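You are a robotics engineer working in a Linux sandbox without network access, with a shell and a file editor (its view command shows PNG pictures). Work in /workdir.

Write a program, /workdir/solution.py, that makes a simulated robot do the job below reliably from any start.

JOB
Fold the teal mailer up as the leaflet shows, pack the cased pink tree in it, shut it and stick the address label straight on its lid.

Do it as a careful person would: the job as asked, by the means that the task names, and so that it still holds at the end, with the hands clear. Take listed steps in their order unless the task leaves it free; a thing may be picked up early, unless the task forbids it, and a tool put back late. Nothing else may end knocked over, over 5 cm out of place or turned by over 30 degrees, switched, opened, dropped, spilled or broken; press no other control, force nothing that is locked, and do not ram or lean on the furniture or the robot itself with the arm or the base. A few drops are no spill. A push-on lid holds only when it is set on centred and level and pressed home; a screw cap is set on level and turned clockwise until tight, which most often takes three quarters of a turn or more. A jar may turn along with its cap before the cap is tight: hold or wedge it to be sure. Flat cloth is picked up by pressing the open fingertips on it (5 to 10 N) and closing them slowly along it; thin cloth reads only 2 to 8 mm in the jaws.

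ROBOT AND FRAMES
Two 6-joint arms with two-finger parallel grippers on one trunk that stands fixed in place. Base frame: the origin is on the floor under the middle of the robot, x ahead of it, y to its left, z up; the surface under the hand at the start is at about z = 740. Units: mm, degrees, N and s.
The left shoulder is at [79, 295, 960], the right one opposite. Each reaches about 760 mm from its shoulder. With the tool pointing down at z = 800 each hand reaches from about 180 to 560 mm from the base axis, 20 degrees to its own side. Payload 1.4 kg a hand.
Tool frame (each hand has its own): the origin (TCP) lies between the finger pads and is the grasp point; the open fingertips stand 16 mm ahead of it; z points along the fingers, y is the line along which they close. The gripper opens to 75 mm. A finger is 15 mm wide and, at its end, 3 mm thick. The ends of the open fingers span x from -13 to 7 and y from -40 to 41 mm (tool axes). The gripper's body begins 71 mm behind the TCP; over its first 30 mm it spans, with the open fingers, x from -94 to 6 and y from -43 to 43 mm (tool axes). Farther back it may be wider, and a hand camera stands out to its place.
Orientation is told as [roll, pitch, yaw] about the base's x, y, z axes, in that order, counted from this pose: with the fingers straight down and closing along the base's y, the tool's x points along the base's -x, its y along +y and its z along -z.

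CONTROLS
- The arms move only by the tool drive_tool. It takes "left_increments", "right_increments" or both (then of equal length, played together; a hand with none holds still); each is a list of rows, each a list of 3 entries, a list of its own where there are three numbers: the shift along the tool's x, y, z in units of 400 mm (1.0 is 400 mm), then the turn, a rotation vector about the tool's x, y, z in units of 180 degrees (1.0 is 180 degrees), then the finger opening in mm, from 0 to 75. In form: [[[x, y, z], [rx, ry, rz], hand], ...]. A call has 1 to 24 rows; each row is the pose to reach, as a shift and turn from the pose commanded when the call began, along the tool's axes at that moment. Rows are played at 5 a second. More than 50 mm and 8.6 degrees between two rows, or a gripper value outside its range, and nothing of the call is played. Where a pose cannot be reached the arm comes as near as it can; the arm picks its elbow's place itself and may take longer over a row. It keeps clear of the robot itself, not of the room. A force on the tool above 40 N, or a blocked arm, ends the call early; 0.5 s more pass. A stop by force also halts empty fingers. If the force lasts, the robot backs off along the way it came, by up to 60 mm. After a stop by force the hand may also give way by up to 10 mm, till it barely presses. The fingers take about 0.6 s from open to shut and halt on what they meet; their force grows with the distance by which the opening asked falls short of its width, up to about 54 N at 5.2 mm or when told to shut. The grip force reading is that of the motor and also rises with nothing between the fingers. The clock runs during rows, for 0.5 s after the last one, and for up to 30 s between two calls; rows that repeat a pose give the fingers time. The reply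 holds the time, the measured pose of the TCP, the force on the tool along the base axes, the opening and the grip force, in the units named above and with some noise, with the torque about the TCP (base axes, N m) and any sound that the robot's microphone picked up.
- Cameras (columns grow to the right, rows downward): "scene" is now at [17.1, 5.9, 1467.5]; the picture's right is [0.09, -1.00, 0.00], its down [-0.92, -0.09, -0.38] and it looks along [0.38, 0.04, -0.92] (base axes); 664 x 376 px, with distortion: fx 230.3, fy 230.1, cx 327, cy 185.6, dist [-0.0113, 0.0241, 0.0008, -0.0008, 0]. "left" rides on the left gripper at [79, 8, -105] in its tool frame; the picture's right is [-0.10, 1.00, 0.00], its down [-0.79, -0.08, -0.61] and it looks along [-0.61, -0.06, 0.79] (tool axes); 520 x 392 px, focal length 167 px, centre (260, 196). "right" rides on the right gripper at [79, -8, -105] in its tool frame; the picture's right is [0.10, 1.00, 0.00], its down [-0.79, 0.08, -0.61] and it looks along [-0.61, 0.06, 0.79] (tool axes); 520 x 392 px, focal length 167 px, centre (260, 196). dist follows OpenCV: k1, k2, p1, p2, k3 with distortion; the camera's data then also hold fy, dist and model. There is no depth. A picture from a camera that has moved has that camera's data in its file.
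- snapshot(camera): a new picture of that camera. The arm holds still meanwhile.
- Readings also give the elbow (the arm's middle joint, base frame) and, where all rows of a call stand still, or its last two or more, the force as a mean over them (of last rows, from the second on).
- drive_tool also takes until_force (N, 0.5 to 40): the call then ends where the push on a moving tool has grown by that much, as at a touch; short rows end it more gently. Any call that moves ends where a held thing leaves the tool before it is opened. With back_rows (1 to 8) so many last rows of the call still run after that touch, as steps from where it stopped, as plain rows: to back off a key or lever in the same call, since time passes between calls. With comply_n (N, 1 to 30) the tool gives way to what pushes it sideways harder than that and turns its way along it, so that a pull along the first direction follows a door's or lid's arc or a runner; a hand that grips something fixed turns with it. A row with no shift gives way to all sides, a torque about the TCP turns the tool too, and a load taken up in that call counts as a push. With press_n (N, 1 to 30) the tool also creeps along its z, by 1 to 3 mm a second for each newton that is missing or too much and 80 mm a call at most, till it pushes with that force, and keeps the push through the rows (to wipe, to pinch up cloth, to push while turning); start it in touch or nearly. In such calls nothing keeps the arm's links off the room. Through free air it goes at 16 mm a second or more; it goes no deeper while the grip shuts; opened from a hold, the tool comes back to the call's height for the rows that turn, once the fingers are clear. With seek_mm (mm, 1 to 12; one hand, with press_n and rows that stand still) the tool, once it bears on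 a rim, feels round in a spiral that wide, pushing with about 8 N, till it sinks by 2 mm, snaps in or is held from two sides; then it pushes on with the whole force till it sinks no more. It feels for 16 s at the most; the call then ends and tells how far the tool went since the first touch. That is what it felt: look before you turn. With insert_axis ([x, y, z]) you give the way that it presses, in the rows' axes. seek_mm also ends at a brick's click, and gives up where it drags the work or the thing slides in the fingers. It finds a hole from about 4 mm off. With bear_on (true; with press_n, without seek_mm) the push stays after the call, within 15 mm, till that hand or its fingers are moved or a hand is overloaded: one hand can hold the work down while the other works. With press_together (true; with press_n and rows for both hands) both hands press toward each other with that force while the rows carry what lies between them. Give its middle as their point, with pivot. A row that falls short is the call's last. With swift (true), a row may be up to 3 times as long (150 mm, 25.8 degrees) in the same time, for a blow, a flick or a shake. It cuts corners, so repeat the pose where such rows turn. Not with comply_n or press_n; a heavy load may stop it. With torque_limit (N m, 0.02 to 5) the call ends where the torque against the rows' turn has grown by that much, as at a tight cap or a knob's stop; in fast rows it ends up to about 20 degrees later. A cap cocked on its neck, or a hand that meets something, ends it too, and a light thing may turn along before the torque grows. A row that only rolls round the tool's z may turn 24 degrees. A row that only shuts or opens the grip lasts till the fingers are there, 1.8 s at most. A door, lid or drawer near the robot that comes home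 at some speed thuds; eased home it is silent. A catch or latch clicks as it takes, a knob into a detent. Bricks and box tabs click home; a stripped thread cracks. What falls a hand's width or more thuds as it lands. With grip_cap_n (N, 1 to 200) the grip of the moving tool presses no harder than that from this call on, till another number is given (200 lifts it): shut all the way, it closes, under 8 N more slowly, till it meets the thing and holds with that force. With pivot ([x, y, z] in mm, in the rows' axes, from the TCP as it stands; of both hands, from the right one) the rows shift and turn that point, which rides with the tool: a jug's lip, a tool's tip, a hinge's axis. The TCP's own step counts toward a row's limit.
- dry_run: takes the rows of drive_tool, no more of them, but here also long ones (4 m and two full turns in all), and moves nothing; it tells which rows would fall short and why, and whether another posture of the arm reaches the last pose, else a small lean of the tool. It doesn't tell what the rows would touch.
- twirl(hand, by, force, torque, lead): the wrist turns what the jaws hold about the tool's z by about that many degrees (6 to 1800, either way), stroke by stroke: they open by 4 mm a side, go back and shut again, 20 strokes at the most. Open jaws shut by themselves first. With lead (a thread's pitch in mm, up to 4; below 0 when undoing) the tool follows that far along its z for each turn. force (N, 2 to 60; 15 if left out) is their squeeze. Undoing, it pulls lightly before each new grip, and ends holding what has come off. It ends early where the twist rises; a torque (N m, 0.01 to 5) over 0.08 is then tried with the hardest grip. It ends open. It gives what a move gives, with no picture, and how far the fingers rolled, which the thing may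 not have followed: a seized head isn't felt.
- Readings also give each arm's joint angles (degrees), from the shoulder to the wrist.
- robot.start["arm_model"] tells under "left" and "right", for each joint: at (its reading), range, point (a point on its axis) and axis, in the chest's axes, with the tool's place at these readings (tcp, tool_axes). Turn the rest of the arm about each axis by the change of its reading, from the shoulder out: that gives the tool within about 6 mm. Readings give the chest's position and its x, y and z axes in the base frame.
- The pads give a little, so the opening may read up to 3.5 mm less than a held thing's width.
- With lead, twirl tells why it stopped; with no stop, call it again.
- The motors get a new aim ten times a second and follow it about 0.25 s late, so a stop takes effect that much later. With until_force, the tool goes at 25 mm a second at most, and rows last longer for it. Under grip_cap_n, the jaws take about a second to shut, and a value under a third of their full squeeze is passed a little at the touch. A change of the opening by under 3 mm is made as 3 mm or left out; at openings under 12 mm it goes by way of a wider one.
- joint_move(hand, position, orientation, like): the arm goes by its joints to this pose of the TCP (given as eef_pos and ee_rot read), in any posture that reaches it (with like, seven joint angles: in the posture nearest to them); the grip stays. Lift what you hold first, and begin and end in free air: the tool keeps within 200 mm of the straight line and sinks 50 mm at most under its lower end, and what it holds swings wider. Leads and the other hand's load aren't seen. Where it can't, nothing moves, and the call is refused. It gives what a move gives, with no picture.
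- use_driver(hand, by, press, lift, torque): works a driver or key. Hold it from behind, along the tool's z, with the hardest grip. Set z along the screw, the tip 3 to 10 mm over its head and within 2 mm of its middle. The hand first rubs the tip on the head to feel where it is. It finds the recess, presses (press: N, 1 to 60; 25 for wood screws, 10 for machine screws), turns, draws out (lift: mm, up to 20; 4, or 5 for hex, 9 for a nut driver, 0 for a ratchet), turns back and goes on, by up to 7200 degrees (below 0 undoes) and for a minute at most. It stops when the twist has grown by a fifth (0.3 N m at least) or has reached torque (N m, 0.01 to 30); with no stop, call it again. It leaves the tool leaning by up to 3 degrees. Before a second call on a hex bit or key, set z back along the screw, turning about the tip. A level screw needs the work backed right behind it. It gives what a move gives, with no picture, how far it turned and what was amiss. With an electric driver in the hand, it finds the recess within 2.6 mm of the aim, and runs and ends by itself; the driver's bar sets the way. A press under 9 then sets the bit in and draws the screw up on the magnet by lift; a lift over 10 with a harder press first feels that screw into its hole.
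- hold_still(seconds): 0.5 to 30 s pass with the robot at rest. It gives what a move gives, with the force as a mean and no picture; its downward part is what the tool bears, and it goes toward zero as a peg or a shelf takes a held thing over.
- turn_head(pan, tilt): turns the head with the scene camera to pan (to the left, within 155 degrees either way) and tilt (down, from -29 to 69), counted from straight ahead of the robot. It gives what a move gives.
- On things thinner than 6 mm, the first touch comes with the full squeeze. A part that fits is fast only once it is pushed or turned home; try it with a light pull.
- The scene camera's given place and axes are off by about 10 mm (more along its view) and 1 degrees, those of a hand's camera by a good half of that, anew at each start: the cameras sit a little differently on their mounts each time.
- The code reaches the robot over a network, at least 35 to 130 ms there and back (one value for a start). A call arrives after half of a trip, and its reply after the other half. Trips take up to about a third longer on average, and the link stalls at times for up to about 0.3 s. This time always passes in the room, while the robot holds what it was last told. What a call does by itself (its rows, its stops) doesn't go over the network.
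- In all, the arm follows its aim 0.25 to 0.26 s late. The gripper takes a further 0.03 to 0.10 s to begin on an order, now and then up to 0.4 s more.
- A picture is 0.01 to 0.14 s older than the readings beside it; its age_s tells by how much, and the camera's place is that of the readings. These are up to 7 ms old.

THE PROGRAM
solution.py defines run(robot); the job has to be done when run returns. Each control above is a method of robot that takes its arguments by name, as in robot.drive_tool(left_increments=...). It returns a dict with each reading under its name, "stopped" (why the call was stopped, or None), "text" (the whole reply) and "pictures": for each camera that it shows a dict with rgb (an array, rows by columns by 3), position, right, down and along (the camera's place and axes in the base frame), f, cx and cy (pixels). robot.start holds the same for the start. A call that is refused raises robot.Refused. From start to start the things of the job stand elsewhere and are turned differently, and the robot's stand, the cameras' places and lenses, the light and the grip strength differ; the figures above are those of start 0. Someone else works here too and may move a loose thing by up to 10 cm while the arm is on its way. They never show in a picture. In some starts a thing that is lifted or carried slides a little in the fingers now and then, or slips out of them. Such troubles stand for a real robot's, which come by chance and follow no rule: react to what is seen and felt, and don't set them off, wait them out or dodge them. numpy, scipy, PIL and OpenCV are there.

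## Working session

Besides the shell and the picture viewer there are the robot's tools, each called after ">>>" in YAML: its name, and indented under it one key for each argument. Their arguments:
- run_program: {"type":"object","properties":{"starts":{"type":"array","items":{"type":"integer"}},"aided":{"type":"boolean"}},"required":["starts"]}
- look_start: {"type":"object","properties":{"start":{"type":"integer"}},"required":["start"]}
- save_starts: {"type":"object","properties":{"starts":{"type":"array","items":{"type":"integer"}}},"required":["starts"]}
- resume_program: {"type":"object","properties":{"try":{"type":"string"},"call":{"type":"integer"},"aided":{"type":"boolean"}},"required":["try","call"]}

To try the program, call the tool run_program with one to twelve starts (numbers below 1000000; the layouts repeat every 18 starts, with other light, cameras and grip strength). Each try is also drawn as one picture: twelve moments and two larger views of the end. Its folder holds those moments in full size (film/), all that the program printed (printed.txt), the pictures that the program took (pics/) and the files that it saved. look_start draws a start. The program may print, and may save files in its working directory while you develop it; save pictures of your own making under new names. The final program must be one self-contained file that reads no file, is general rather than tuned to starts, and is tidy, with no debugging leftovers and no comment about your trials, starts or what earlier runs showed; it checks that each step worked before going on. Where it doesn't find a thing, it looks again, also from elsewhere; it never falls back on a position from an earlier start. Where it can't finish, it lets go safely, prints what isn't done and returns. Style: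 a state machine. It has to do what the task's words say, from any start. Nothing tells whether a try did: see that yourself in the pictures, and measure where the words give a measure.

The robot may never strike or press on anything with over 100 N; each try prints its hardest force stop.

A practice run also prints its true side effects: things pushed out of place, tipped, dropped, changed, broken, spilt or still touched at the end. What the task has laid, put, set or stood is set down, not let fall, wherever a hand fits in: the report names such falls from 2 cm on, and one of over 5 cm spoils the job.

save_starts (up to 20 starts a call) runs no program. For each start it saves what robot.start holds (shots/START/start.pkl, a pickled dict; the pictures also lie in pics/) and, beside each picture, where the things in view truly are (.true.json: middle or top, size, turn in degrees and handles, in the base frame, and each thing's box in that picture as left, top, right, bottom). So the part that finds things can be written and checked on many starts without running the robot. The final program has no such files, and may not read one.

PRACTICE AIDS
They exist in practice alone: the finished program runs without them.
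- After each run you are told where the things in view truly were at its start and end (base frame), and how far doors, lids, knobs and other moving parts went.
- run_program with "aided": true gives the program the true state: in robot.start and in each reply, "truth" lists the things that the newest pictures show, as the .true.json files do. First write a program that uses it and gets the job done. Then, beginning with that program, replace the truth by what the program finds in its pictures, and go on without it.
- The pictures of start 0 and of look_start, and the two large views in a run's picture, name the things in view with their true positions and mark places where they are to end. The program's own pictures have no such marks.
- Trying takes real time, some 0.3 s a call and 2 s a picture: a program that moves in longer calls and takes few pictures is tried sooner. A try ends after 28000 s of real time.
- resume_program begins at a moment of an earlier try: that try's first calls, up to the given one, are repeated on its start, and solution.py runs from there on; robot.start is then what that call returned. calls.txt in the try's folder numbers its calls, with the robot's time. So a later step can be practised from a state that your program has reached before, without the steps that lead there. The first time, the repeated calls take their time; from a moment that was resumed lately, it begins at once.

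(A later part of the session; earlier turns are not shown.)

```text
  use rr 0 [[0, -40, 42], [0, -40, 0]] hold front 26 4 at [435. -56. -11.] 0s
1040-1109 [17] close the right side: False |  | box 435 -71 -14 est 434 -57 -12 189s 466M
  spot [ 440. -160.   10.] 6s
  advance 1123 5 True [ 440. -160.   10.] 28s
  use rr 0 [[0, -40, 42], [0, -40, 0]] hold front 26 12 at [ 439. -157.   10.] 38s
1109-1196 [17] close the right side: False | Rfear 24/25 | box 434 -176 5 est 437 -160 8 260s 466M
  use rr 0 [[0, -40, 42], [0, -40, 0]] hold front 26 11 at [ 437. -160.    8.] 0s
1196-1265 [17] close the right side: False |  | box 436 -181 4 est 439 -164 7 225s 466M
  spot [400. 200.  10.] 8s
  advance 1281 12 True [400. 200.  10.] 43s
  use rr 0 [[0, -40, 42], [0, -40, 0]] hold front 26 4 at [401. 200.  10.] 55s
1265-1353 [17] close the right side: False |  | box 415 186 7 est 401 200 9 248s 466M
  use rr 0 [[0, -40, 42], [0, -40, 0]] hold front 26 4 at [401. 200.   9.] 0s
1353-1421 [17] close the right side: False |  | box 418 184 6 est 405 199 8 208s 466M
Not done: close the right side; press the right side home; pack the tree; bend the tuck flap; bend the left wing; bend the right wing; line the mailer up; shut the lid; lay the label on the lid; press the label down

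start 22: the program ran to its end; ended at 1980 s after 1121 calls; force stops 1, the hardest at 64 N; side effects: none; picture: runs/112_start22/film.png
truly, at the start (base frame, mm): teal mailer middle [387.0, 115.0, 741.0], turned -139.0 degrees; cased pink tree middle [266.0, 304.0, 760.0], turned -13.0 degrees; teal mailer inside top [389.0, 112.0, 743.0], turned -139.0 degrees; address label middle [396.0, -253.0, 815.0], turned -78.0 degrees; teal mailer front wall middle [329.0, 180.0, 741.0], turned to 0.0 degrees (shut 90.0, open 0.0); teal mailer left front ear middle [413.0, 253.0, 741.0], turned to -0.0 degrees (shut 90.0, open 0.0); yellow citrine tree middle [306.0, 425.0, 772.0], turned -90.0 degrees; blue sodalite tree middle [386.0, 425.0, 772.0], turned -90.0 degrees; teal mailer right front ear middle [246.0, 106.0, 741.0], turned to -0.0 degrees (shut 90.0, open 0.0); teal mailer left outer wall middle [475.0, 192.0, 741.0], turned to -0.0 degrees (shut 90.0, open 0.0); label feeder middle [435.0, -244.0, 777.0], turned -78.0 degrees; orange carnelian tree middle [271.0, 485.0, 772.0], turned -90.0 degrees; teal mailer left wall top middle [499.0, 214.0, 741.0], turned to 0.0 degrees (shut 90.0, open 0.0); purple amethyst tree middle [351.0, 485.0, 772.0], turned -90.0 degrees; red garnet tree middle [471.0, 425.0, 772.0], turned -90.0 degrees; teal mailer right outer wall middle [298.0, 37.0, 741.0], turned to -0.0 degrees (shut 90.0, open 0.0)
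truly, at the end (base frame, mm): address label middle [377.0, -3.0, 799.0], turned -60.0 degrees; yellow citrine tree middle [306.0, 425.0, 772.0], turned -90.0 degrees; orange carnelian tree middle [271.0, 485.0, 772.0], turned -90.0 degrees; purple amethyst tree middle [351.0, 485.0, 772.0], turned -90.0 degrees; blue sodalite tree middle [386.0, 425.0, 772.0], turned -90.0 degrees; stepped side middle [383.0, 551.0, 850.0], turned -90.0 degrees; green aventurine tree middle [436.0, 485.0, 772.0], turned -90.0 degrees; stepped side middle [383.0, 599.0, 850.0], turned -90.0 degrees; red garnet tree middle [471.0, 425.0, 772.0], turned -90.0 degrees; slotted block middle [384.0, 575.0, 750.0], turned -90.0 degrees; label feeder middle [435.0, -244.0, 777.0], turned -78.0 degrees; teal mailer left wall top middle [324.0, 84.0, 800.0], turned to 79.6 degrees (shut 90.0, open 0.0); teal mailer left outer wall middle [323.0, 87.0, 771.0], turned to 89.6 degrees (shut 90.0, open 0.0); teal mailer left lid wing middle [333.0, 80.0, 776.0], turned to 89.7 degrees (shut 90.0, open 0.0); teal mailer right wall top middle [410.0, -63.0, 800.0], turned to 82.5 degrees (shut 90.0, open 0.0); teal mailer left inner wall middle [326.0, 81.0, 772.0], turned to 99.6 degrees (shut 90.0, open 0.0)
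truly, parts that move: teal mailer front wall turns from 90 (shut) to 0 (open) degrees: 0 at the start, 0 to 136.9 on the way, 89.3 at the end; teal mailer left front ear turns from 90 (shut) to 0 (open) degrees: -0 at the start, -3.1 to 137.9 on the way, 89.5 at the end; teal mailer right front ear turns from 90 (shut) to 0 (open) degrees: -0 at the start, -3.1 to 132.8 on the way, 89.5 at the end; teal mailer left outer wall turns from 90 (shut) to 0 (open) degrees: -0 at the start, -0.3 to 90.5 on the way, 89.6 at the end; teal mailer left wall top turns from 90 (shut) to 0 (open) degrees: 0 at the start, 0 to 102.3 on the way, 79.6 at the end; teal mailer right outer wall turns from 90 (shut) to 0 (open) degrees: -0 at the start, -0.1 to 90.5 on the way, 89.5 at the end; teal mailer left inner wall turns from 90 (shut) to 0 (open) degrees: 0 at the start, -0.2 to 112 on the way, 99.6 at the end; teal mailer left back ear turns from 90 (shut) to 0 (open) degrees: 0 at the start, -0.5 to 134 on the way, 89.5 at the end
Rbear 90/76 Router 90/25 Rtop 82/67 Rinner 99/6 | box 375 249 20 est 381 248 20 126s 457M
close the right side: a move ended early: out of reach
  STOP 769 stopped in row 1 (right hand): the force on the tool passed its limit at 64 N (the readings are from after the stop); the commanded pose is now the measured one
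  use rr 9 [[0, -40, 42], [0, -40, 0]] hold front 26 0 at [384. 247.  19.] 0s
775-827 [17] close the right side: True | Rfear ?/89 Rbear ?/89 Router ?/89 Rtop ?/80 Rinner ?/100 | box 376 250 19 est 385 245 17 145s 457M
827-829 [19] pack the tree: TROUBLE |  | box 376 250 19 est 385 245 17 3s 457M
pack the tree: there is no place where the hands can do it
832-834 [19] pack the tree: TROUBLE |  | box 376 250 19 est 385 245 17 19s 457M
pack the tree: there is no place where the hands can do it
837-839 [19] pack the tree: TROUBLE |  | box 376 250 19 est 385 245 17 2s 457M
pack the tree: there is no place where the hands can do it
842-844 [19] pack the tree: TROUBLE |  | box 376 250 19 est 385 245 17 30s 457M
pack the tree: there is no place where the hands can do it
847-849 [19] pack the tree: TROUBLE |  | box 376 250 19 est 385 244 17 2s 457M
pack the tree: there is no place where the hands can do it
852-871 [19] pack the tree: TROUBLE |  | box 376 250 19 est 385 245 17 33s 457M
pack the tree: the case is not where it was
  spot [360.   0.  30.] 13s
   fit 879 left 0.52 68
  advance 890 9 True [360.   0.  30.] 33s
  use ll 4 [[-90, 0, 0], [-90, 0, 0]] at [364.  -0.  30.] 52s
  case to [364.  -0. 120.] [361.0, 7.0, 763.0]
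874-927 [19] pack the tree: True |  | box 360 6 32 est 364 -0 30 105s 457M
  use rr 0 [[-30, -20, 10], [-30, -30, 10]] hold lid 34 5 at [364.  -0.  30.] 2s
927-963 [20] bend the tuck flap: True | tuck ?/70 | box 362 7 31 est 365 1 30 107s 457M
  use ll 3 [[30, 30, -50], [30, -10, -60]] hold tuck 30 5 at [365.   1.  30.] 1s
963-999 [21] bend the left wing: True | Lwing 90/87 | box 365 9 31 est 369 2 29 91s 457M
  use rr 0 [[-90, 50, 40], [-75, 30, 50]] hold tuck 30 6 at [369.   2.  29.] 2s
999-1036 [22] bend the right wing: True | Rwing ?/87 | box 364 9 30 est 368 2 28 85s 457M
  use ll 3 [[-90, -28, -24], [-90, -28, 2]] at [368.   2.  28.] 0s
1036-1062 [24] shut the lid: True | back ?/90 lid ?/91 tuck ?/89 | box 368 11 30 est 372 4 28 52s 457M
1062-1095 [25] lay the label on the lid: True |  | est 369 3 28 82s 457M
1095-1121 [26] press the label down: True |  | est 370 3 28 30s 457M
The mailer is folded, packed, shut and labelled.

start 23: the program ran to its end; ended at 1824 s after 1014 calls; force stops 0; side effects: none; picture: runs/112_start23/film.png
truly, at the start (base frame, mm): teal mailer middle [355.0, 7.0, 741.0], turned -108.0 degrees; cased pink tree middle [573.0, 179.0, 760.0], turned -118.0 degrees; teal mailer inside top [359.0, 5.0, 743.0], turned -108.0 degrees; address label middle [573.0, -325.0, 815.0], turned -76.0 degrees; orange carnelian tree middle [321.0, 435.0, 772.0], turned -90.0 degrees; yellow citrine tree middle [356.0, 375.0, 772.0], turned -90.0 degrees; purple amethyst tree middle [401.0, 435.0, 772.0], turned -90.0 degrees; stepped side middle [433.0, 501.0, 850.0], turned -90.0 degrees; blue sodalite tree middle [436.0, 375.0, 772.0], turned -90.0 degrees; stepped side middle [433.0, 549.0, 850.0], turned -90.0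 degrees; slotted block middle [434.0, 525.0, 750.0], turned -90.0 degrees; green aventurine tree middle [486.0, 435.0, 772.0], turned -90.0 degrees; red garnet tree middle [521.0, 375.0, 772.0], turned -90.0 degrees; walnut stand base middle [433.0, 700.0, 749.0], turned -90.0 degrees; teal mailer right inner wall middle [299.0, -166.0, 741.0], turned to 0.0 degrees (shut 90.0, open 0.0); teal mailer left inner wall middle [411.0, 180.0, 741.0], turned to 0.0 degrees (shut 90.0, open 0.0)
truly, at the end (base frame, mm): address label middle [424.0, -83.0, 799.0], turned -40.0 degrees; orange carnelian tree middle [321.0, 435.0, 772.0], turned -90.0 degrees; yellow citrine tree middle [356.0, 375.0, 772.0], turned -90.0 degrees; purple amethyst tree middle [401.0, 435.0, 772.0], turned -90.0 degrees; stepped side middle [433.0, 501.0, 850.0], turned -90.0 degrees; blue sodalite tree middle [436.0, 375.0, 772.0], turned -90.0 degrees; stepped side middle [433.0, 549.0, 850.0], turned -90.0 degrees; green aventurine tree middle [486.0, 435.0, 772.0], turned -90.0 degrees; slotted block middle [434.0, 525.0, 750.0], turned -90.0 degrees; red garnet tree middle [521.0, 375.0, 772.0], turned -90.0 degrees; teal mailer front wall middle [374.0, -122.0, 770.0], turned to 88.7 degrees (shut 90.0, open 0.0); teal mailer tuck flap middle [376.0, -119.0, 769.0], turned to 86.9 degrees (shut 90.0, open 0.0); label feeder middle [612.0, -315.0, 777.0], turned -76.0 degrees; teal mailer right wall top middle [477.0, -131.0, 800.0], turned to 80.7 degrees (shut 90.0, open 0.0); walnut stand base middle [433.0, 700.0, 749.0], turned -90.0 degrees; teal mailer right outer wall middle [480.0, -133.0, 771.0], turned to 89.6 degrees (shut 90.0, open 0.0)
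truly, parts that move: teal mailer right inner wall turns from 90 (shut) to 0 (open) degrees: 0 at the start, -0.1 to 111.5 on the way, 98.5 at the end; teal mailer left inner wall turns from 90 (shut) to 0 (open) degrees: 0 at the start, 0 to 114.4 on the way, 98.2 at the end; teal mailer left wall top turns from 90 (shut) to 0 (open) degrees: 0 at the start, -0.1 to 96.1 on the way, 81 at the end; teal mailer left outer wall turns from 90 (shut) to 0 (open) degrees: -0 at the start, -0.6 to 90.5 on the way, 89.6 at the end; teal mailer left front ear turns from 90 (shut) to 0 (open) degrees: -0 at the start, -2 to 132.2 on the way, 89.5 at the end; teal mailer left back ear turns from 90 (shut) to 0 (open) degrees: 0 at the start, -1.2 to 135.8 on the way, 89.5 at the end; teal mailer right back ear turns from 90 (shut) to 0 (open) degrees: 0 at the start, -1.5 to 134.9 on the way, 89.5 at the end; teal mailer right lid wing turns from 90 (shut) to 0 (open) degrees: 0 at the start, 0 to 155 on the way, 89 at the end
14 heard: click, click
605-619 [15] press the left side home: True | front ?/89 back ?/86 Linner ?/100 | box 440 26 -8 est 436 25 -8 25s 467M
  spot [400. 100.  10.] 8s
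  advance 636 4 True [400. 100.  10.] 35s
  use rr 2 [[0, -28, 58], [0, -28, -2]] hold front 26 2 at [407. 102.  10.] 50s
619-682 [16] crease the top of the right side: True | Louter 90/90 Ltop 81/80 Rfear ?/82 Rbear ?/79 Router ?/30 Rtop ?/52 Rinner ?/21 | box 415 108 10 est 411 109 10 202s 467M
  use rr 10 [[0, -40, 42], [0, -40, 0]] hold front 26 3 at [411. 109.  10.] 0s
  !! 722 heard: click, click
682-734 [17] close the right side: True | Rfear ?/90 Rbear ?/89 Router ?/90 Rtop ?/80 Rinner ?/100 | box 415 106 9 est 410 107 9 163s 467M
  spot [320. -80.  20.] 8s
  advance 751 8 True [320. -80.  20.] 33s
  use ll 3 [[-90, -30, 0], [-90, -30, 0]] at [326. -78.  20.] 54s
  case to [326. -78. 110.] [332.0, -76.0, 763.0]
734-778 [19] pack the tree: True | Router 90/89 Rtop 81/80 | box 330 -79 20 est 326 -78 20 99s 467M
  use rr 0 [[60, -30, 10], [60, -30, 10]] hold lid 34 5 at [326. -78.  20.] 6s
   fit 781 left 0.59 83
   fit 816 scene left right 0.59 708
778-816 [20] bend the tuck flap: True | tuck ?/70 | box 328 -77 19 est 325 -76 19 100s 467M
  use ll 3 [[30, 30, -50], [30, -10, -60]] hold tuck 30 4 at [325. -76.  19.] 2s
816-852 [21] bend the left wing: True | Lwing ?/87 Rfear 90/90 | box 331 -78 18 est 327 -77 18 92s 467M
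  use rr 0 [[-75, 50, 40], [-90, 40, 40]] hold tuck 30 2 at [327. -77.  18.] 2s
   fit 855 left 0.54 137
   fit 856 scene 0.51 128
852-856 [22] bend the right wing: TROUBLE | front 89/89 back 85/86 tuck 64/69 Linner 98/100 Lwing 89/87 Rinner 98/100 | box 331 -78 18 est 327 -77 18 11s 467M
bend the right wing: the mailer is not as it should be
  use rr 0 [[-75, 50, 40], [-90, 40, 40]] hold tuck 30 2 at [327. -77.  18.] 2s
   fit 862 left 0.57 145
860-897 [22] bend the right wing: True | Rwing 89/87 | box 333 -77 18 est 329 -75 18 89s 467M
  spot [400. -80.  50.] 5s
   fit 900 left 0.56 158
  advance 913 5 True [400. -80.  50.] 38s
897-917 [23] line the mailer up: True |  | box 407 -78 50 est 403 -77 50 52s 467M
  use ll 21 [[-90, -40, -24], [-90, -40, 2]] at [403. -77.  50.] 0s
917-954 [24] shut the lid: True | back ?/90 lid ?/91 tuck 86/89 | box 413 -75 51 est 410 -75 50 73s 467M
954-988 [25] lay the label on the lid: True |  | est 404 -77 49 81s 467M
988-1014 [26] press the label down: True |  | est 408 -76 50 33s 467M
The mailer is folded, packed, shut and labelled.

start 26: the program ran to its end; ended at 2955 s after 1674 calls; force stops 0; side effects: none; picture: runs/112_start26/film.png
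truly, at the start (base frame, mm): teal mailer middle [401.0, 14.0, 741.0], turned -96.0 degrees; cased pink tree middle [578.0, 191.0, 760.0], turned 142.0 degrees; teal mailer inside top [405.0, 14.0, 743.0], turned -96.0 degrees; address label middle [566.0, -280.0, 815.0], turned -73.0 degrees; orange carnelian tree middle [371.0, 485.0, 772.0], turned -90.0 degrees; yellow citrine tree middle [406.0, 425.0, 772.0], turned -90.0 degrees; purple amethyst tree middle [451.0, 485.0, 772.0], turned -90.0 degrees; blue sodalite tree middle [486.0, 425.0, 772.0], turned -90.0 degrees; stepped side middle [483.0, 551.0, 850.0], turned -90.0 degrees; stepped side middle [483.0, 599.0, 850.0], turned -90.0 degrees; slotted block middle [484.0, 575.0, 750.0], turned -90.0 degrees; green aventurine tree middle [536.0, 485.0, 772.0], turned -90.0 degrees; red garnet tree middle [571.0, 425.0, 772.0], turned -90.0 degrees; new roller middle [531.0, -750.0, 766.0], turned -90.0 degrees; roller cradle middle [531.0, -745.0, 752.0], turned -90.0 degrees; teal mailer left inner wall middle [421.0, 195.0, 741.0], turned to 0.0 degrees (shut 90.0, open 0.0)
truly, at the end (base frame, mm): address label middle [395.0, -117.0, 799.0], turned -71.0 degrees; orange carnelian tree middle [371.0, 485.0, 772.0], turned -90.0 degrees; yellow citrine tree middle [406.0, 425.0, 772.0], turned -90.0 degrees; purple amethyst tree middle [451.0, 485.0, 772.0], turned -90.0 degrees; blue sodalite tree middle [486.0, 425.0, 772.0], turned -90.0 degrees; stepped side middle [483.0, 551.0, 850.0], turned -90.0 degrees; green aventurine tree middle [536.0, 485.0, 772.0], turned -90.0 degrees; stepped side middle [483.0, 599.0, 850.0], turned -90.0 degrees; teal mailer right wall top middle [410.0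, -181.0, 800.0], turned to 80.6 degrees (shut 90.0, open 0.0); slotted block middle [484.0, 575.0, 750.0], turned -90.0 degrees; red garnet tree middle [571.0, 425.0, 772.0], turned -90.0 degrees; teal mailer right outer wall middle [412.0, -184.0, 771.0], turned to 89.6 degrees (shut 90.0, open 0.0); teal mailer right inner wall middle [409.0, -178.0, 772.0], turned to 98.6 degrees (shut 90.0, open 0.0); teal mailer front wall middle [326.0, -120.0, 770.0], turned to 88.3 degrees (shut 90.0, open 0.0); teal mailer tuck flap middle [333.0, -118.0, 769.0], turned to 81.5 degrees (shut 90.0, open 0.0); teal mailer lid middle [389.0, -99.0, 797.0], turned to 97.3 degrees (shut 90.0, open 0.0)
truly, parts that move: teal mailer left inner wall turns from 90 (shut) to 0 (open) degrees: 0 at the start, 0 to 122.5 on the way, 99.4 at the end; teal mailer left wall top turns from 90 (shut) to 0 (open) degrees: 0 at the start, 0 to 89.5 on the way, 79.7 at the end; teal mailer left outer wall turns from 90 (shut) to 0 (open) degrees: -0 at the start, -0.1 to 90.5 on the way, 89.6 at the end; teal mailer left front ear turns from 90 (shut) to 0 (open) degrees: -0 at the start, -1.2 to 132.2 on the way, 89.5 at the end; teal mailer left back ear turns from 90 (shut) to 0 (open) degrees: 0 at the start, 0 to 156.5 on the way, 89.5 at the end; teal mailer right inner wall turns from 90 (shut) to 0 (open) degrees: 0 at the start, -0.1 to 108.5 on the way, 98.6 at the end; teal mailer right wall top turns from 90 (shut) to 0 (open) degrees: 0 at the start, 0 to 103.2 on the way, 80.6 at the end; teal mailer right outer wall turns from 90 (shut) to 0 (open) degrees: -0 at the start, -0.1 to 90.5 on the way, 89.6 at the end
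, -40, 0]] hold left back ear 26 7 at [514.   4. -29.] 0s
  STOP 1273 stopped in row 3 (left hand): the held thing left the tool; the commanded pose is now the measured one
  STOP 1277 stopped in row 3 (left hand): the held thing left the tool; the commanded pose is now the measured one
1240-1312 [14] close the left side: True | front ?/81 back ?/87 Lfear ?/88 Lbear ?/87 Louter ?/89 Ltop ?/80 Linner ?/100 Lwing ?/-3 Rbear ?/72 Router ?/-3 Rinner 24/32 | box 496 16 -23 est 500 13 -23 203s 474M
  use ll 14 [[90, 4, -10], [90, 4, -10]] at [500.  13. -23.] 0s
  !! 1321 heard: click, click
1312-1326 [15] press the left side home: True | front ?/89 | box 496 15 -23 est 501 13 -24 18s 474M
  spot [ 380. -100.   20.] 7s
   fit 1328 right 0.59 152
  advance 1343 7 True [ 380. -100.   20.] 36s
  use rr 2 [[0, -28, 58], [0, -28, -2]] hold front 26 5 at [380. -97.  20.] 51s
1326-1388 [16] crease the top of the right side: True | Lbear ?/90 Rfear 71/70 Rbear ?/68 Router ?/11 Rtop 60/52 Rinner 19/28 Rwing 4/5 | box 379 -99 20 est 383 -100 20 194s 474M
  use rr 7 [[0, -30, 42], [0, -30, 0]] hold front 26 9 at [ 383. -100.   20.] 0s
  !! 1431 heard: click, click
1388-1443 [17] close the right side: True | Rfear 90/89 Rbear ?/89 Router 90/90 Rtop 80/80 Rinner ?/100 | box 382 -100 20 est 386 -99 20 145s 474M
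  use ll 4 [[-90, -30, 0], [-90, -30, 0]] at [386. -99.  20.] 0s
  case to [386. -99. 110.] [381.0, -99.0, 763.0]
1443-1468 [19] pack the tree: True | Rinner 99/100 | box 382 -100 20 est 387 -100 20 37s 474M
  use rr 0 [[-30, -20, 10], [-30, -20, 10]] hold lid 34 5 at [ 387. -100.   20.] 2s
1468-1509 [20] bend the tuck flap: True | tuck ?/70 | box 380 -99 19 est 383 -100 19 94s 474M
  use ll 2 [[15, 20, -60], [15, -20, -60]] hold tuck 30 9 at [ 383. -100.   19.] 2s
1509-1548 [21] bend the left wing: True | Lwing ?/87 | box 379 -101 20 est 383 -102 19 86s 474M
  use rr -0 [[-90, 50, 30], [-105, 40, 30]] hold tuck 30 11 at [ 383. -102.   19.] 2s
1548-1587 [22] bend the right wing: True | Rwing 88/87 | box 378 -100 19 est 382 -100 20 81s 474M
  use ll 3 [[-90, -40, -25], [-90, -40, 2]] at [ 382. -100.   20.] 0s
1587-1616 [24] shut the lid: True | front 88/89 lid 97/91 tuck 81/89 | box 381 -101 19 est 388 -103 19 56s 474M
   fit 1631 right 0.50 130
1616-1651 [25] lay the label on the lid: True |  | box 383 -101 19 est 389 -103 19 82s 474M
1651-1674 [26] press the label down: True |  | box 383 -101 19 est 388 -101 19 29s 474M
The mailer is folded, packed, shut and labelled.

start 28: the program ran to its end; ended at 1698 s after 969 calls; force stops 0; side effects: none; picture: runs/112_start28/film.png
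truly, at the start (base frame, mm): teal mailer middle [387.0, -40.0, 741.0], turned -66.0 degrees; cased pink tree middle [460.0, 225.0, 760.0], turned -138.0 degrees; teal mailer inside top [391.0, -39.0, 743.0], turned -66.0 degrees; address label middle [425.0, -353.0, 815.0], turned -96.0 degrees; orange carnelian tree middle [271.0, 435.0, 772.0], turned -90.0 degrees; yellow citrine tree middle [306.0, 375.0, 772.0], turned -90.0 degrees; purple amethyst tree middle [351.0, 435.0, 772.0], turned -90.0 degrees; stepped side middle [383.0, 501.0, 850.0], turned -90.0 degrees; stepped side middle [383.0, 549.0, 850.0], turned -90.0 degrees; blue sodalite tree middle [386.0, 375.0, 772.0], turned -90.0 degrees; green aventurine tree middle [436.0, 435.0, 772.0], turned -90.0 degrees; slotted block middle [383.0, 525.0, 750.0], turned -90.0 degrees; red garnet tree middle [471.0, 375.0, 772.0], turned -90.0 degrees; label feeder middle [465.0, -358.0, 777.0], turned -96.0 degrees; walnut stand base middle [383.0, 700.0, 749.0], turned -90.0 degrees; teal mailer left inner wall middle [315.0, 126.0, 741.0], turned to 0.0 degrees (shut 90.0, open 0.0)
truly, at the end (base frame, mm): address label middle [409.0, 19.0, 799.0], turned -51.0 degrees; stepped side middle [383.0, 501.0, 850.0], turned -90.0 degrees; orange carnelian tree middle [271.0, 435.0, 772.0], turned -90.0 degrees; purple amethyst tree middle [351.0, 435.0, 772.0], turned -90.0 degrees; yellow citrine tree middle [306.0, 375.0, 772.0], turned -90.0 degrees; blue sodalite tree middle [386.0, 375.0, 772.0], turned -90.0 degrees; stepped side middle [383.0, 549.0, 850.0], turned -90.0 degrees; green aventurine tree middle [436.0, 435.0, 772.0], turned -90.0 degrees; red garnet tree middle [471.0, 375.0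, 772.0], turned -90.0 degrees; slotted block middle [383.0, 525.0, 750.0], turned -90.0 degrees; label feeder middle [465.0, -358.0, 777.0], turned -96.0 degrees; walnut stand base middle [383.0, 700.0, 749.0], turned -90.0 degrees; teal mailer left wall top middle [341.0, 90.0, 800.0], turned to 81.0 degrees (shut 90.0, open 0.0); teal mailer left outer wall middle [339.0, 93.0, 771.0], turned to 89.6 degrees (shut 90.0, open 0.0); teal mailer left lid wing middle [350.0, 87.0, 776.0], turned to 89.8 degrees (shut 90.0, open 0.0); teal mailer left inner wall middle [344.0, 87.0, 772.0], turned to 98.2 degrees (shut 90.0, open 0.0)
truly, parts that move: teal mailer left inner wall turns from 90 (shut) to 0 (open) degrees: 0 at the start, 0 to 113.5 on the way, 98.2 at the end; teal mailer left back ear turns from 90 (shut) to 0 (open) degrees: 0 at the start, -0.2 to 132 on the way, 89.5 at the end; teal mailer left lid wing turns from 90 (shut) to 0 (open) degrees: 0 at the start, -1.1 to 157.1 on the way, 89.8 at the end; teal mailer left wall top turns from 90 (shut) to 0 (open) degrees: 0 at the start, -0.1 to 103.2 on the way, 81 at the end; teal mailer right inner wall turns from 90 (shut) to 0 (open) degrees: 0 at the start, -0.1 to 110.4 on the way, 98.8 at the end; teal mailer right wall top turns from 90 (shut) to 0 (open) degrees: 0 at the start, -4 to 96.6 on the way, 80.4 at the end; teal mailer right front ear turns from 90 (shut) to 0 (open) degrees: -0 at the start, -2.1 to 137.8 on the way, 89.5 at the end; teal mailer back wall turns from 90 (shut) to 0 (open) degrees: -0 at the start, -0.1 to 91.5 on the way, 86.7 at the end
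M
  use ll 3 [[0, -40, -42], [0, -40, 0]] hold left back ear 26 4 at [419. -37. -20.] 0s
  STOP 540 stopped in row 3 (left hand): the held thing left the tool; the commanded pose is now the measured one
504-574 [14] close the left side: True | back ?/93 Lfear ?/94 Lbear ?/88 Louter ?/88 Ltop ?/80 Linner ?/100 | box 411 -24 -20 est 418 -27 -20 204s 468M
  use ll 13 [[90, 4, -10], [90, 4, -10]] at [418. -27. -20.] 0s
  !! 581 heard: click, click
574-586 [15] press the left side home: True | front ?/89 back ?/86 Lfear ?/90 | box 411 -24 -20 est 418 -26 -20 20s 468M
  spot [420. 120.  10.] 7s
  advance 601 7 True [420. 120.  10.] 37s
  use rr 2 [[0, -28, 58], [0, -28, -2]] hold front 26 0 at [422. 124.  10.] 51s
586-643 [16] crease the top of the right side: True | Ltop 81/80 Lwing 4/4 Rfear ?/83 Router ?/29 Rtop ?/67 Rinner ?/1 | box 411 130 9 est 418 127 9 201s 468M
  use rr 7 [[0, -40, 42], [0, -40, 0]] hold front 26 3 at [418. 127.   9.] 0s
  !! 682 heard: click, click
643-695 [17] close the right side: True | Rfear ?/90 Rbear ?/90 Router ?/89 Rtop ?/80 Rinner ?/100 | box 410 127 7 est 417 126 8 155s 468M
  spot [340.   0.  30.] 11s
  advance 712 6 True [340.   0.  30.] 34s
  use ll 3 [[-90, -30, 0], [-90, -30, 0]] at [342.   2.  30.] 53s
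  case to [342.   2. 120.] [332.0, 6.0, 763.0]
695-740 [19] pack the tree: True |  | box 335 3 30 est 342 2 30 91s 468M
  use rr 0 [[-30, -20, 10], [-30, -30, 10]] hold lid 34 5 at [342.   2.  30.] 2s
740-779 [20] bend the tuck flap: True | tuck ?/70 | box 332 5 29 est 338 3 29 100s 468M
  use ll 3 [[30, 40, -40], [30, -10, -50]] hold tuck 30 7 at [338.   3.  29.] 1s
   fit 782 right 0.59 115
779-815 [21] bend the left wing: True | Lwing 90/87 | box 335 8 29 est 343 4 29 84s 468M
  use rr 0 [[-90, 50, 30], [-90, 50, 30]] hold tuck 30 7 at [343.   4.  29.] 2s
   fit 818 left 0.57 102
815-855 [22] bend the right wing: True | Rwing ?/87 | box 337 12 29 est 342 11 29 91s 468M
  spot [400.  20.  40.] 5s
   fit 858 left 0.55 143
  advance 871 3 True [400.  20.  40.] 33s
855-875 [23] line the mailer up: True |  | box 395 23 40 est 402 20 41 49s 468M
  use ll 12 [[-90, -28, -24], [-90, -28, 2]] at [402.  20.  41.] 0s
875-909 [24] shut the lid: True | back ?/90 lid ?/91 tuck ?/89 Louter 90/90 Linner 98/100 | box 396 24 40 est 403 22 40 66s 468M
909-944 [25] lay the label on the lid: True |  | est 403 24 39 78s 468M
944-969 [26] press the label down: True |  | est 402 22 39 31s 468M
The mailer is folded, packed, shut and labelled.
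```

```bash
cd /workdir; ls; ls src dev w | head -120; cat solution.py | head -30; cp -r src w/src_112
```

```text
dev
pics
runs
shots
solution.py
src
start0
w
dev:
__pycache__
build.py
crop.py
e1.py
e110.py
e2.py
e3.py
e4.py
e5.py
e6.py
ed.py
ex.py
exp_calib.py
h.py
job.py
kin.py
lib0.py
log.txt
m.sh
mall.sh
mk.py
model.py
mont.py
ms.py
rs.py
see.py
show.sh
survey.py
t1.py
t10.py
t11.py
t12.py
t13.py
t14.py
t15.py
t16.py
t17.py
t18.py
t19.py
t2.py
t20.py
t21.py
t22.py
t23.py
t24.py
t25.py
t26.py
t27.py
t28.py
t29.py
t3.py
t30.py
t31.py
t32.py
t33.py
t34.py
t35.py
t36.py
t37.py
t38.py
t39.py
t4.py
t40.py
t41.py
t42.py
t43.py
t5.py
t50.py
t51.py
t52.py
t53.py
t54.py
t55.py
t56.py
t57.py
t58.py
t59.py
t6.py
t60.py
t61.py
t62.py
t63.py
t64.py
t65.py
t66.py
t67.py
t68.py
t69.py
t7.py
t70.py
t71.py
t72.py
t73.py
t74.py
t75.py
t76.py
t8.py
t9.py
top.py
vis0.py
wire.py
x1.py
x10.py
x11.py
x12.py
x13.py
x14.py
x15.py
x16.py
x17.py
x18.py
x19.py
x2.py
x20.py
x21.py
x22.py
x23.py
x24.py
x25.py
import sys; sys.path.insert(0,'/workdir/dev')
from job import run
```

```bash
cd /workdir; cat src/l_job.py
```

```text
from collections import Counter
from functools import partial
from k_label import *

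# ---------------------------------------------------------------------------
# The state machine
# ---------------------------------------------------------------------------

SHUT = {'lid': 90.5, 'back': 90.5, 'tuck': 89, 'left wing': 89, 'right wing': 89}


def on_side(side, angles):
    """Crease angles that are written for the left side, by their names on this one."""
    return {PANELS[SAME_SIDE[side][INDEX[name]]].name: angle for name, angle in angles.items()}


class State:
    """A state's work tells whether it has succeeded; then the next state follows. Otherwise the machine stays,
    or goes back to do the states named in `redo` once more, until the state's tries are used up. From a sequel
    it goes back to the fold before, if that has come undone."""

    def __init__(self, name, work, tries=9, redo=(), sequel=False, optional=False):
        self.name, self.work, self.tries = name, work, tries
        self.redo, self.sequel, self.optional = redo, sequel, optional


class Fold(State):
    """A hand acts along a path until the first crease of those that it leaves bent has come far enough
    (with `watched`, the sum of so many). Firm creases stay as they are from then on."""

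    def __init__(self, name, makers, act, leaves, enough, side=None, holds=(), watched=1, firm=False, **more):
        super().__init__(name, self.fold, **more)
        self.makers, self.act, self.leaves, self.enough = makers, act, leaves, enough
        self.sides, self.holds, self.watched, self.firm = [side] if side else list(SIDE), holds, watched, firm

    def outcome(self, side=None):
        return on_side(side or self.sides[0], self.leaves)

    def reached(self, folds):
        return sum(folds[INDEX[name]] for name in list(self.outcome())[:self.watched]) >= self.enough

    def options(self, folds):
        paths = [(side, make(folds[SAME_SIDE[side]])) for side in self.sides for make in self.makers]
        return [Option(side, side, path, folds, self.holds) for side, path in paths if path]

    def fold(self, job):
        belief = job.belief
        if self.reached(belief.folds) and self.name not in job.redo:
            return True
        job.redo.discard(self.name)
        plan = job.arrange(lambda: self.options(belief.folds), job.outlook())
        hoped = self.outcome(plan.side)
        before = {name: belief.fold(name) for name in hoped}
        bends = plan.path.folds.max(0)[SAME_SIDE[plan.side]]
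        sprung = {name: max(before[name], rest_angle(bends[INDEX[name]])) for name in hoped}
        if not self.firm:
            crease = PANELS[SAME_SIDE[plan.side][plan.path.crease]].name
            hoped[crease] = min(hoped[crease], sprung[crease])
        job.doubts = [before, {name: (before[name] + hoped[name]) / 2 for name in hoped}, sprung, hoped]
        if plan.holder:
            job.hold(plan.holder)
        with job.trying(plan):
            felt = self.act(job, plan)
        for name, angle in (sprung if felt is False else hoped).items():
            belief.expect_fold(name, angle, 1 if felt else 6)
        belief.expect_box(job.drift(plan.holder) @ belief.box if plan.holder else None, 2, 1.2)
        guesses = [] if felt else job.doubts[:3] + job.doubts[3:] * (felt is False)
        job.look(plan.hand, guesses=guesses)
        if plan.holder:
            with suppress(Trouble):
                job.park(plan.hand)
            job.leave(plan.holder)
        if self.firm and felt is not False and self.reached(belief.folds):
            guesses = []
            for name, angle in hoped.items():
                belief.lock_fold(name, angle)
        job.review(guesses)
        job.doubts = []
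        return self.reached(belief.folds)


class Job(Labeller):
    def __init__(self, robot):
        super().__init__(robot)
        self.index, self.failures, self.doubts, self.redo = 0, Counter(), [], set()

    def run(self):
        while self.index < len(STATES):
            state = STATES[self.index]
            try:
                worked = state.work(self)
            except Trouble as trouble:
                print(f'{state.name}: {trouble}')
                worked = False
                self.recover()
            if not worked:
                self.failures[state.name] += 1
                self.mishaps.append(spot(self.belief.box))
            spent = self.failures[state.name] >= state.tries
            if worked or spent and state.optional:
                self.index, self.shunned, self.mishaps = self.index + 1, [], []
            elif spent:
                print('Not done:', '; '.join(state.name for state in STATES[self.index:]))
                return
            elif state.redo:
                self.index, self.redo = [state.name for state in STATES].index(state.redo[0]), set(state.redo)
            elif state.sequel and not STATES[self.index - 1].reached(self.belief.folds):
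                self.index -= 1
        print('The mailer is folded, packed, shut and labelled.')

    def recover(self):
        """Let go, first with the hand that presses less, and see how things stand."""
        for hand in sorted(SIDE, key=lambda hand: -self.arms[hand].force[2]):
            self.back_off(hand)
            with suppress(Trouble):
                self.park(hand)
        self.belief.expect_box(None, 6, 4)
        with suppress(Trouble):
            self.review(self.doubts)
        self.doubts = []

    def outlook(self):
        """The options of the next few folds, for the creases as they will then stand."""
        folds = self.belief.folds
        for i, state in enumerate(STATES[self.index:self.index + 6]):
            if isinstance(state, Fold) and not state.reached(folds):
                if i:
                    yield state.options(folds)
                folds = creased(folds, **state.outcome())

    def mount_cameras(self):
        """Find where the hands' cameras sit."""
        for hand, s in SIDE.items():
            arm, best = self.arms[hand], 0
            for y, pitch in ((250, -45), (150, -25), (330, -10)):
                if best < 0.8:
                    self.travel(hand, posed((420, s * y, 1020), pitch=pitch))
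                    shots = []
                    for gap in (0, 40, 75):
                        self.grip(hand, gap)
                        shots.append((self.snapshot(hand), arm.opening))
                    mount, share = fit_mount(arm.given_mount, shots)
                    if share > best:
                        arm.mount, best = mount, share
            self.park(hand)
            if best < 0.5:
                return False
        return True

    def survey(self):
        """Find the mailer, and look at it from many sides, which shows how the arms truly stand."""
        view, camera = self.overview()
        self.room = Room(view, camera)
        self.belief.expect_box(find_mailer(view, camera, self.belief.folds, self.both_arms()), 8, 4)
        if not self.look(views={'scene': view}).good:
            return False
        middle = apply(self.belief.box, (30, 0, 0))
        for hand, s in SIDE.items():
            for x, y, z, yaw, pitch, roll in ((20, 60, 150, -20, -10, 0), (-20, 60, 110, -80, -15, 20),
                                              (0, 30, 100, -80, -15, -25), (20, 40, 90, 30, -10, -20),
                                              (30, 0, 80, -20, -30, 25), (-40, 90, 90, -120, 0, 0)):
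                poses = posed(middle + (x, s * y, z) + grid((0, 50, 100), (0, s * 70), (0, 40)), s * yaw, pitch, s * roll)
                q = self.belief.joints(hand, poses)
                fine = (joint_margin(q) > 5) & (self.clearance(hand, q, 75).min(-1) > 15)
                if fine.any():
                    self.travel(hand, poses[fine.argmax()], 75)
                    self.look(hand)
            self.park(hand)
        self.review()
        self.room = Room(*self.overview())
        for name in FINDERS:
            if getattr(self.room, name) is None:
                self.seek(name)
        return self.room.tree is not None and self.room.feeder is not None

    def clear_table(self):
        """Set the case aside, if that makes room for the work."""
        if self.room.tree is None and not self.seek('tree'):
            return False
        places = self.lay_bys()
        self.set_aside(places[self.remoteness(places) > self.remoteness(self.room.tree) + 50])
        return True

    def seat_side(self, side):
        """A side that has closed without a click is pressed home."""
        if not self.clicked:
            plan = self.arrange(lambda: [Option(hand, side, side_press(self.folds(side)), self.belief.folds)
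                                         for hand in SIDE])
            with self.trying(plan):
                self.press_home(plan)
            self.belief.expect_box(None, 2, 1)
            self.review()
        seated, self.clicked = self.clicked, False
        if seated:
            for name, angle in on_side(side, CLOSED_SIDE).items():
                self.belief.lock_fold(name, angle)
        return seated

    def packed(self):
        view, camera = self.overview()
        near = spot(self.belief.box @ PACKED) + grid(*2 * [np.arange(-24, 25, 8)], (-10, 0, 10, 170, 180, 190))
        return TREE_IN_MAILER.find(Tints(view), camera, near) is not None

    def pack(self):
        """A case that will not go in from where it lies is first brought to a handier place."""
        if not self.packed():
            if not self.seek('tree'):
                return False
            if len(self.mishaps) % 2:
                places = self.lay_bys()
                self.set_aside(places[np.argsort(norm(places[:, :2, 3] - HANDY))])
            path = partial(case_path, target=PACKED)
            self.arrange(lambda: self.deliveries('tree', path, 2, self.belief.folds), self.outlook())
            self.move_case(self.belief.box @ PACKED)
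            self.belief.expect_box(None, 2, 1)
            self.review()
        self.room.tree = None
        return self.packed()

    def line_up(self):
        """Once it is shut the mailer cannot be steered, so it has to lie well for the label too."""
        def jobs():
            shut = creased(self.belief.folds, **SHUT)
            return STATES[self.index + 1].options(self.belief.folds), self.deliveries('feeder', label_path, 3, shut)

        def fine():
            return all(self.cast(options, self.belief.box, -0.5) for options in jobs())

        if not fine():
            first, second = jobs()
            self.bring(self.best_spot(first, [second]))
        return fine()

    def label_on_lid(self):
        view, camera = self.overview()
        near = spot(self.belief.box @ STUCK) + grid(*2 * [np.arange(-32, 33, 8)], np.arange(-20, 21, 10))
        return LABEL_ON_LID.find(Tints(view), camera, near) is not None

    def label(self):
        if not self.label_on_lid():
            seen = self.see_label()
            if seen is None:
                self.seek('feeder')
                return False
            self.room.feeder = seen
            plan = self.errand('feeder', label_path)
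            if plan is None:
                raise Trouble('no hand can bring the label')
            with self.trying(plan):
                self.take_label(plan)
                self.lay_label(plan)
        return self.label_on_lid()

    def smooth(self):
        folds = self.belief.folds
        plan = self.cast([Option(hand, 'left', dab_path(folds), folds) for hand in SIDE], self.belief.box, -2)
        if plan is None:
            return False
        with self.trying(plan):
            self.dab(plan)
        self.review()
        return self.label_on_lid()


def back_rolls(last):
    """A maker for rolls of the back wall up to an angle, while that is a gain."""
    return lambda folds: back_roll(folds, last) if rest_angle(last) > folds[INDEX['back']] + 12 else None


ANY_HOLD = [partial(fingertip_hold, gap=gap) for gap in (64, 44, 0)] + [front_hold]
CLOSED_SIDE = {'left inner': 100, 'left top': 80, 'left outer': 89.6, 'left front ear': 89.5, 'left back ear': 89.5,
               'front': 89, 'back': 85.5}
STATES = [
    State('find where the cameras sit', Job.mount_cameras, tries=2),
    State('survey the table', Job.survey),
    State('make room', Job.clear_table, tries=3, optional=True),
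    *[Fold(f'lift the {side} edge', [side_pinch], Job.pinch, {'left inner': 24}, 14, side) for side in SIDE],
    Fold('crease the front wall', [front_pinch], Job.pinch, {'front': 40}, 31, holds=ANY_HOLD),
    Fold('raise the front wall', [front_roll], Job.roll, {'front': 79}, 66, sequel=True),
    Fold('crease the back wall', [back_pinch], Job.pinch, {'back': 12}, 8, holds=ANY_HOLD),
    Fold('raise the back wall', [back_rolls(last) for last in (138, 126, 114)], partial(Job.roll, stiffness=3.4),
         {'back': 74, 'lid': 3, 'left wing': 5}, 52, holds=ANY_HOLD, sequel=True),
    *[Fold(f'fold in the {side} {wall} ear', [partial(ear_poke, wall=wall)], partial(Job.poke, stiffness=1.7),
           {f'left {wall} ear': 79}, 66, side, ANY_HOLD) for side in SIDE for wall in ('back', 'front')],
    *[state for side in SIDE for state in (
        Fold(f'crease the top of the {side} side', [top_roll], Job.roll_top,
             {'left top': 52, 'left inner': 20, 'left outer': 24}, 54, side, [front_hold], watched=2),
        Fold(f'close the {side} side', [side_close], Job.close_side, CLOSED_SIDE, 92, side, [side_hold], firm=True),
        State(f'press the {side} side home', partial(Job.seat_side, side=side), redo=[f'close the {side} side']))],
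    State('pack the tree', Job.pack, tries=10),
    Fold('bend the tuck flap', [tuck_poke], partial(Job.poke, stiffness=3.5), {'tuck': 70}, 52, holds=[wing_hold],
         firm=True),
    *[Fold(f'bend the {side} wing', [wing_poke], partial(Job.poke, stiffness=3), {'left wing': 87}, 76, side,
           [tuck_hold], firm=True) for side in SIDE],
    State('line the mailer up', Job.line_up, tries=3, optional=True),
    Fold('shut the lid', [lid_close], Job.close_lid, SHUT, 82, firm=True,
         redo=['bend the left wing', 'bend the right wing']),
    State('lay the label on the lid', Job.label),
    State('press the label down', Job.smooth)]


def run(robot):
    Job(robot).run()
```

```bash
cd /workdir; cat src/k_label.py
```

```text
from i_case import *

# ---------------------------------------------------------------------------
# The address label
# ---------------------------------------------------------------------------

STUCK = shift(2, -15, WALL)   # the label on the lid, where the leaflet draws it
NIP = -27.0                   # the fingertips hold the label up to here, from its middle
FREE = LABEL[0] / 2 - NIP
DROOP = 5


def label_path(folds, feeder):
    """The fingers nip the end that overhangs the feeder, one above and one below. On the lid the free end
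    touches first; the hand swings down round it, and then draws its lower finger out."""
    flip, pitch, slant, slope = choices((1, -1), (-30, -15, -7, 0, 7, 15, 30), (25, 33, 41, 50, 58, 65),
                                        (28, 36, 45))

    def nip(x, z, tilt, above=0):
        return posed(vec(x, 0, z), 90 * flip, pitch, -flip * (90 - tilt)) @ shift(0, flip * above, 0)

    def swing(angle, height=0):
        return STUCK @ nip(NIP + FREE * (1 - cosd(angle)), FREE * sind(angle) + height, slope)

    origin, steep = feeder @ shift(0, 0, LABEL_HEIGHT), slope + DROOP
    return Path([(origin @ nip(NIP - back, z, slant), gap, folds)
                 for back, z, gap in ((48 - 0.4 * slant, 6, 26), (0, 0, 26), (20, 75, 0))]
                + [(pose, 0, folds) for pose in (swing(steep, 45), swing(steep, 5), swing(steep),
                                                 swing(steep * 2 / 3), swing(steep / 3), swing(4))]
                + [(STUCK @ nip(NIP - back, z, slope, 6), 12, folds) for back, z in ((0, 5), (28, 4), (45, 25))],
                ('lid', 'front', 'tuck'), bias=(slant / 30) ** 2 + slope / 15 + abs(pitch) / 30)


def dab_path(folds):
    """Two fingertips press the label down, bit by bit from its far end."""
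    yaw, pitch = choices((0, 180), np.arange(-45, 46, 9))
    return Path([(STUCK @ posed((x, 0, z), yaw, pitch), 28, folds) for x in np.linspace(35, -35, 6) for z in (12, 0)],
                ['lid'], bias=abs(pitch) / 15, press=7)


class Labeller(CaseHandler):
    def see_label(self):
        """Look at the feeder from above; gives the pose of the label on it, or None."""
        hand = HAND[np.sign(self.room.feeder[1, 3])]
        views = self.room.feeder @ posed((-10, 0, 135), *choices(range(-90, 91, 15), (-20, 0, 20)))
        self.travel(hand, views[joint_margin(self.belief.joints(hand, views)).argmax()], 75)
        view = self.snapshot(hand)
        near = spot(self.room.feeder) + grid(*2 * [np.arange(-40, 41, 8)], np.arange(-20, 21, 10))
        tints, camera = Tints(view), self.camera(hand, view)
        found = FEEDER.find(tints, camera, near)
        return None if found is None else LABEL_ON_FEEDER.find(tints, camera, spot(found)[None], (4, 4, 4))

    def take_label(self, plan):
        hand = plan.hand
        self.travel(hand, plan.poses[0], plan.path.gaps[0])
        self.settle(hand)
        self.follow(plan, 1, 2, pace=6, rest=1)
        self.grip(hand, 0, rest=4, grip_cap_n=20)
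        self.follow(plan, 2, 3, sliding=True, pace=5)

    def lay_label(self, plan):
        hand, other = plan.hand, OTHER[plan.hand]
        self.travel(hand, plan.poses[3])
        self.look(hand)
        self.settle(hand, plan.poses[4])
        self.follow(plan, 5, 9, pace=4, rest=1)
        path = hold_path(self.belief.folds, apply(STUCK, grid((10, 22), [0], [0])), ['lid'], press=6)
        pin = Plan(self, other, 'left', path, self.belief.box, joined(plan.balls()[8:]))
        if pin.slack > -2:
            self.hold(pin)
        self.follow(plan, 9, 10, sliding=True, rest=2, grip_cap_n=200)
        for i in (10, 11):
            self.follow(plan, i, i + 1, sliding=True, pace=4, rest=1)
        if pin.slack > -2:
            self.leave(pin)

    def dab(self, plan):
        self.approach(plan)
        for up, down in zip(plan.poses[::2], plan.poses[1::2]):
            self.go(plan.hand, [up, down, down], force=np.outer((0, 0, 1), pressing(plan.path.press)), pace=8, rest=2)
            self.go(plan.hand, [down, up], pace=8)
        self.withdraw(plan.hand)
```

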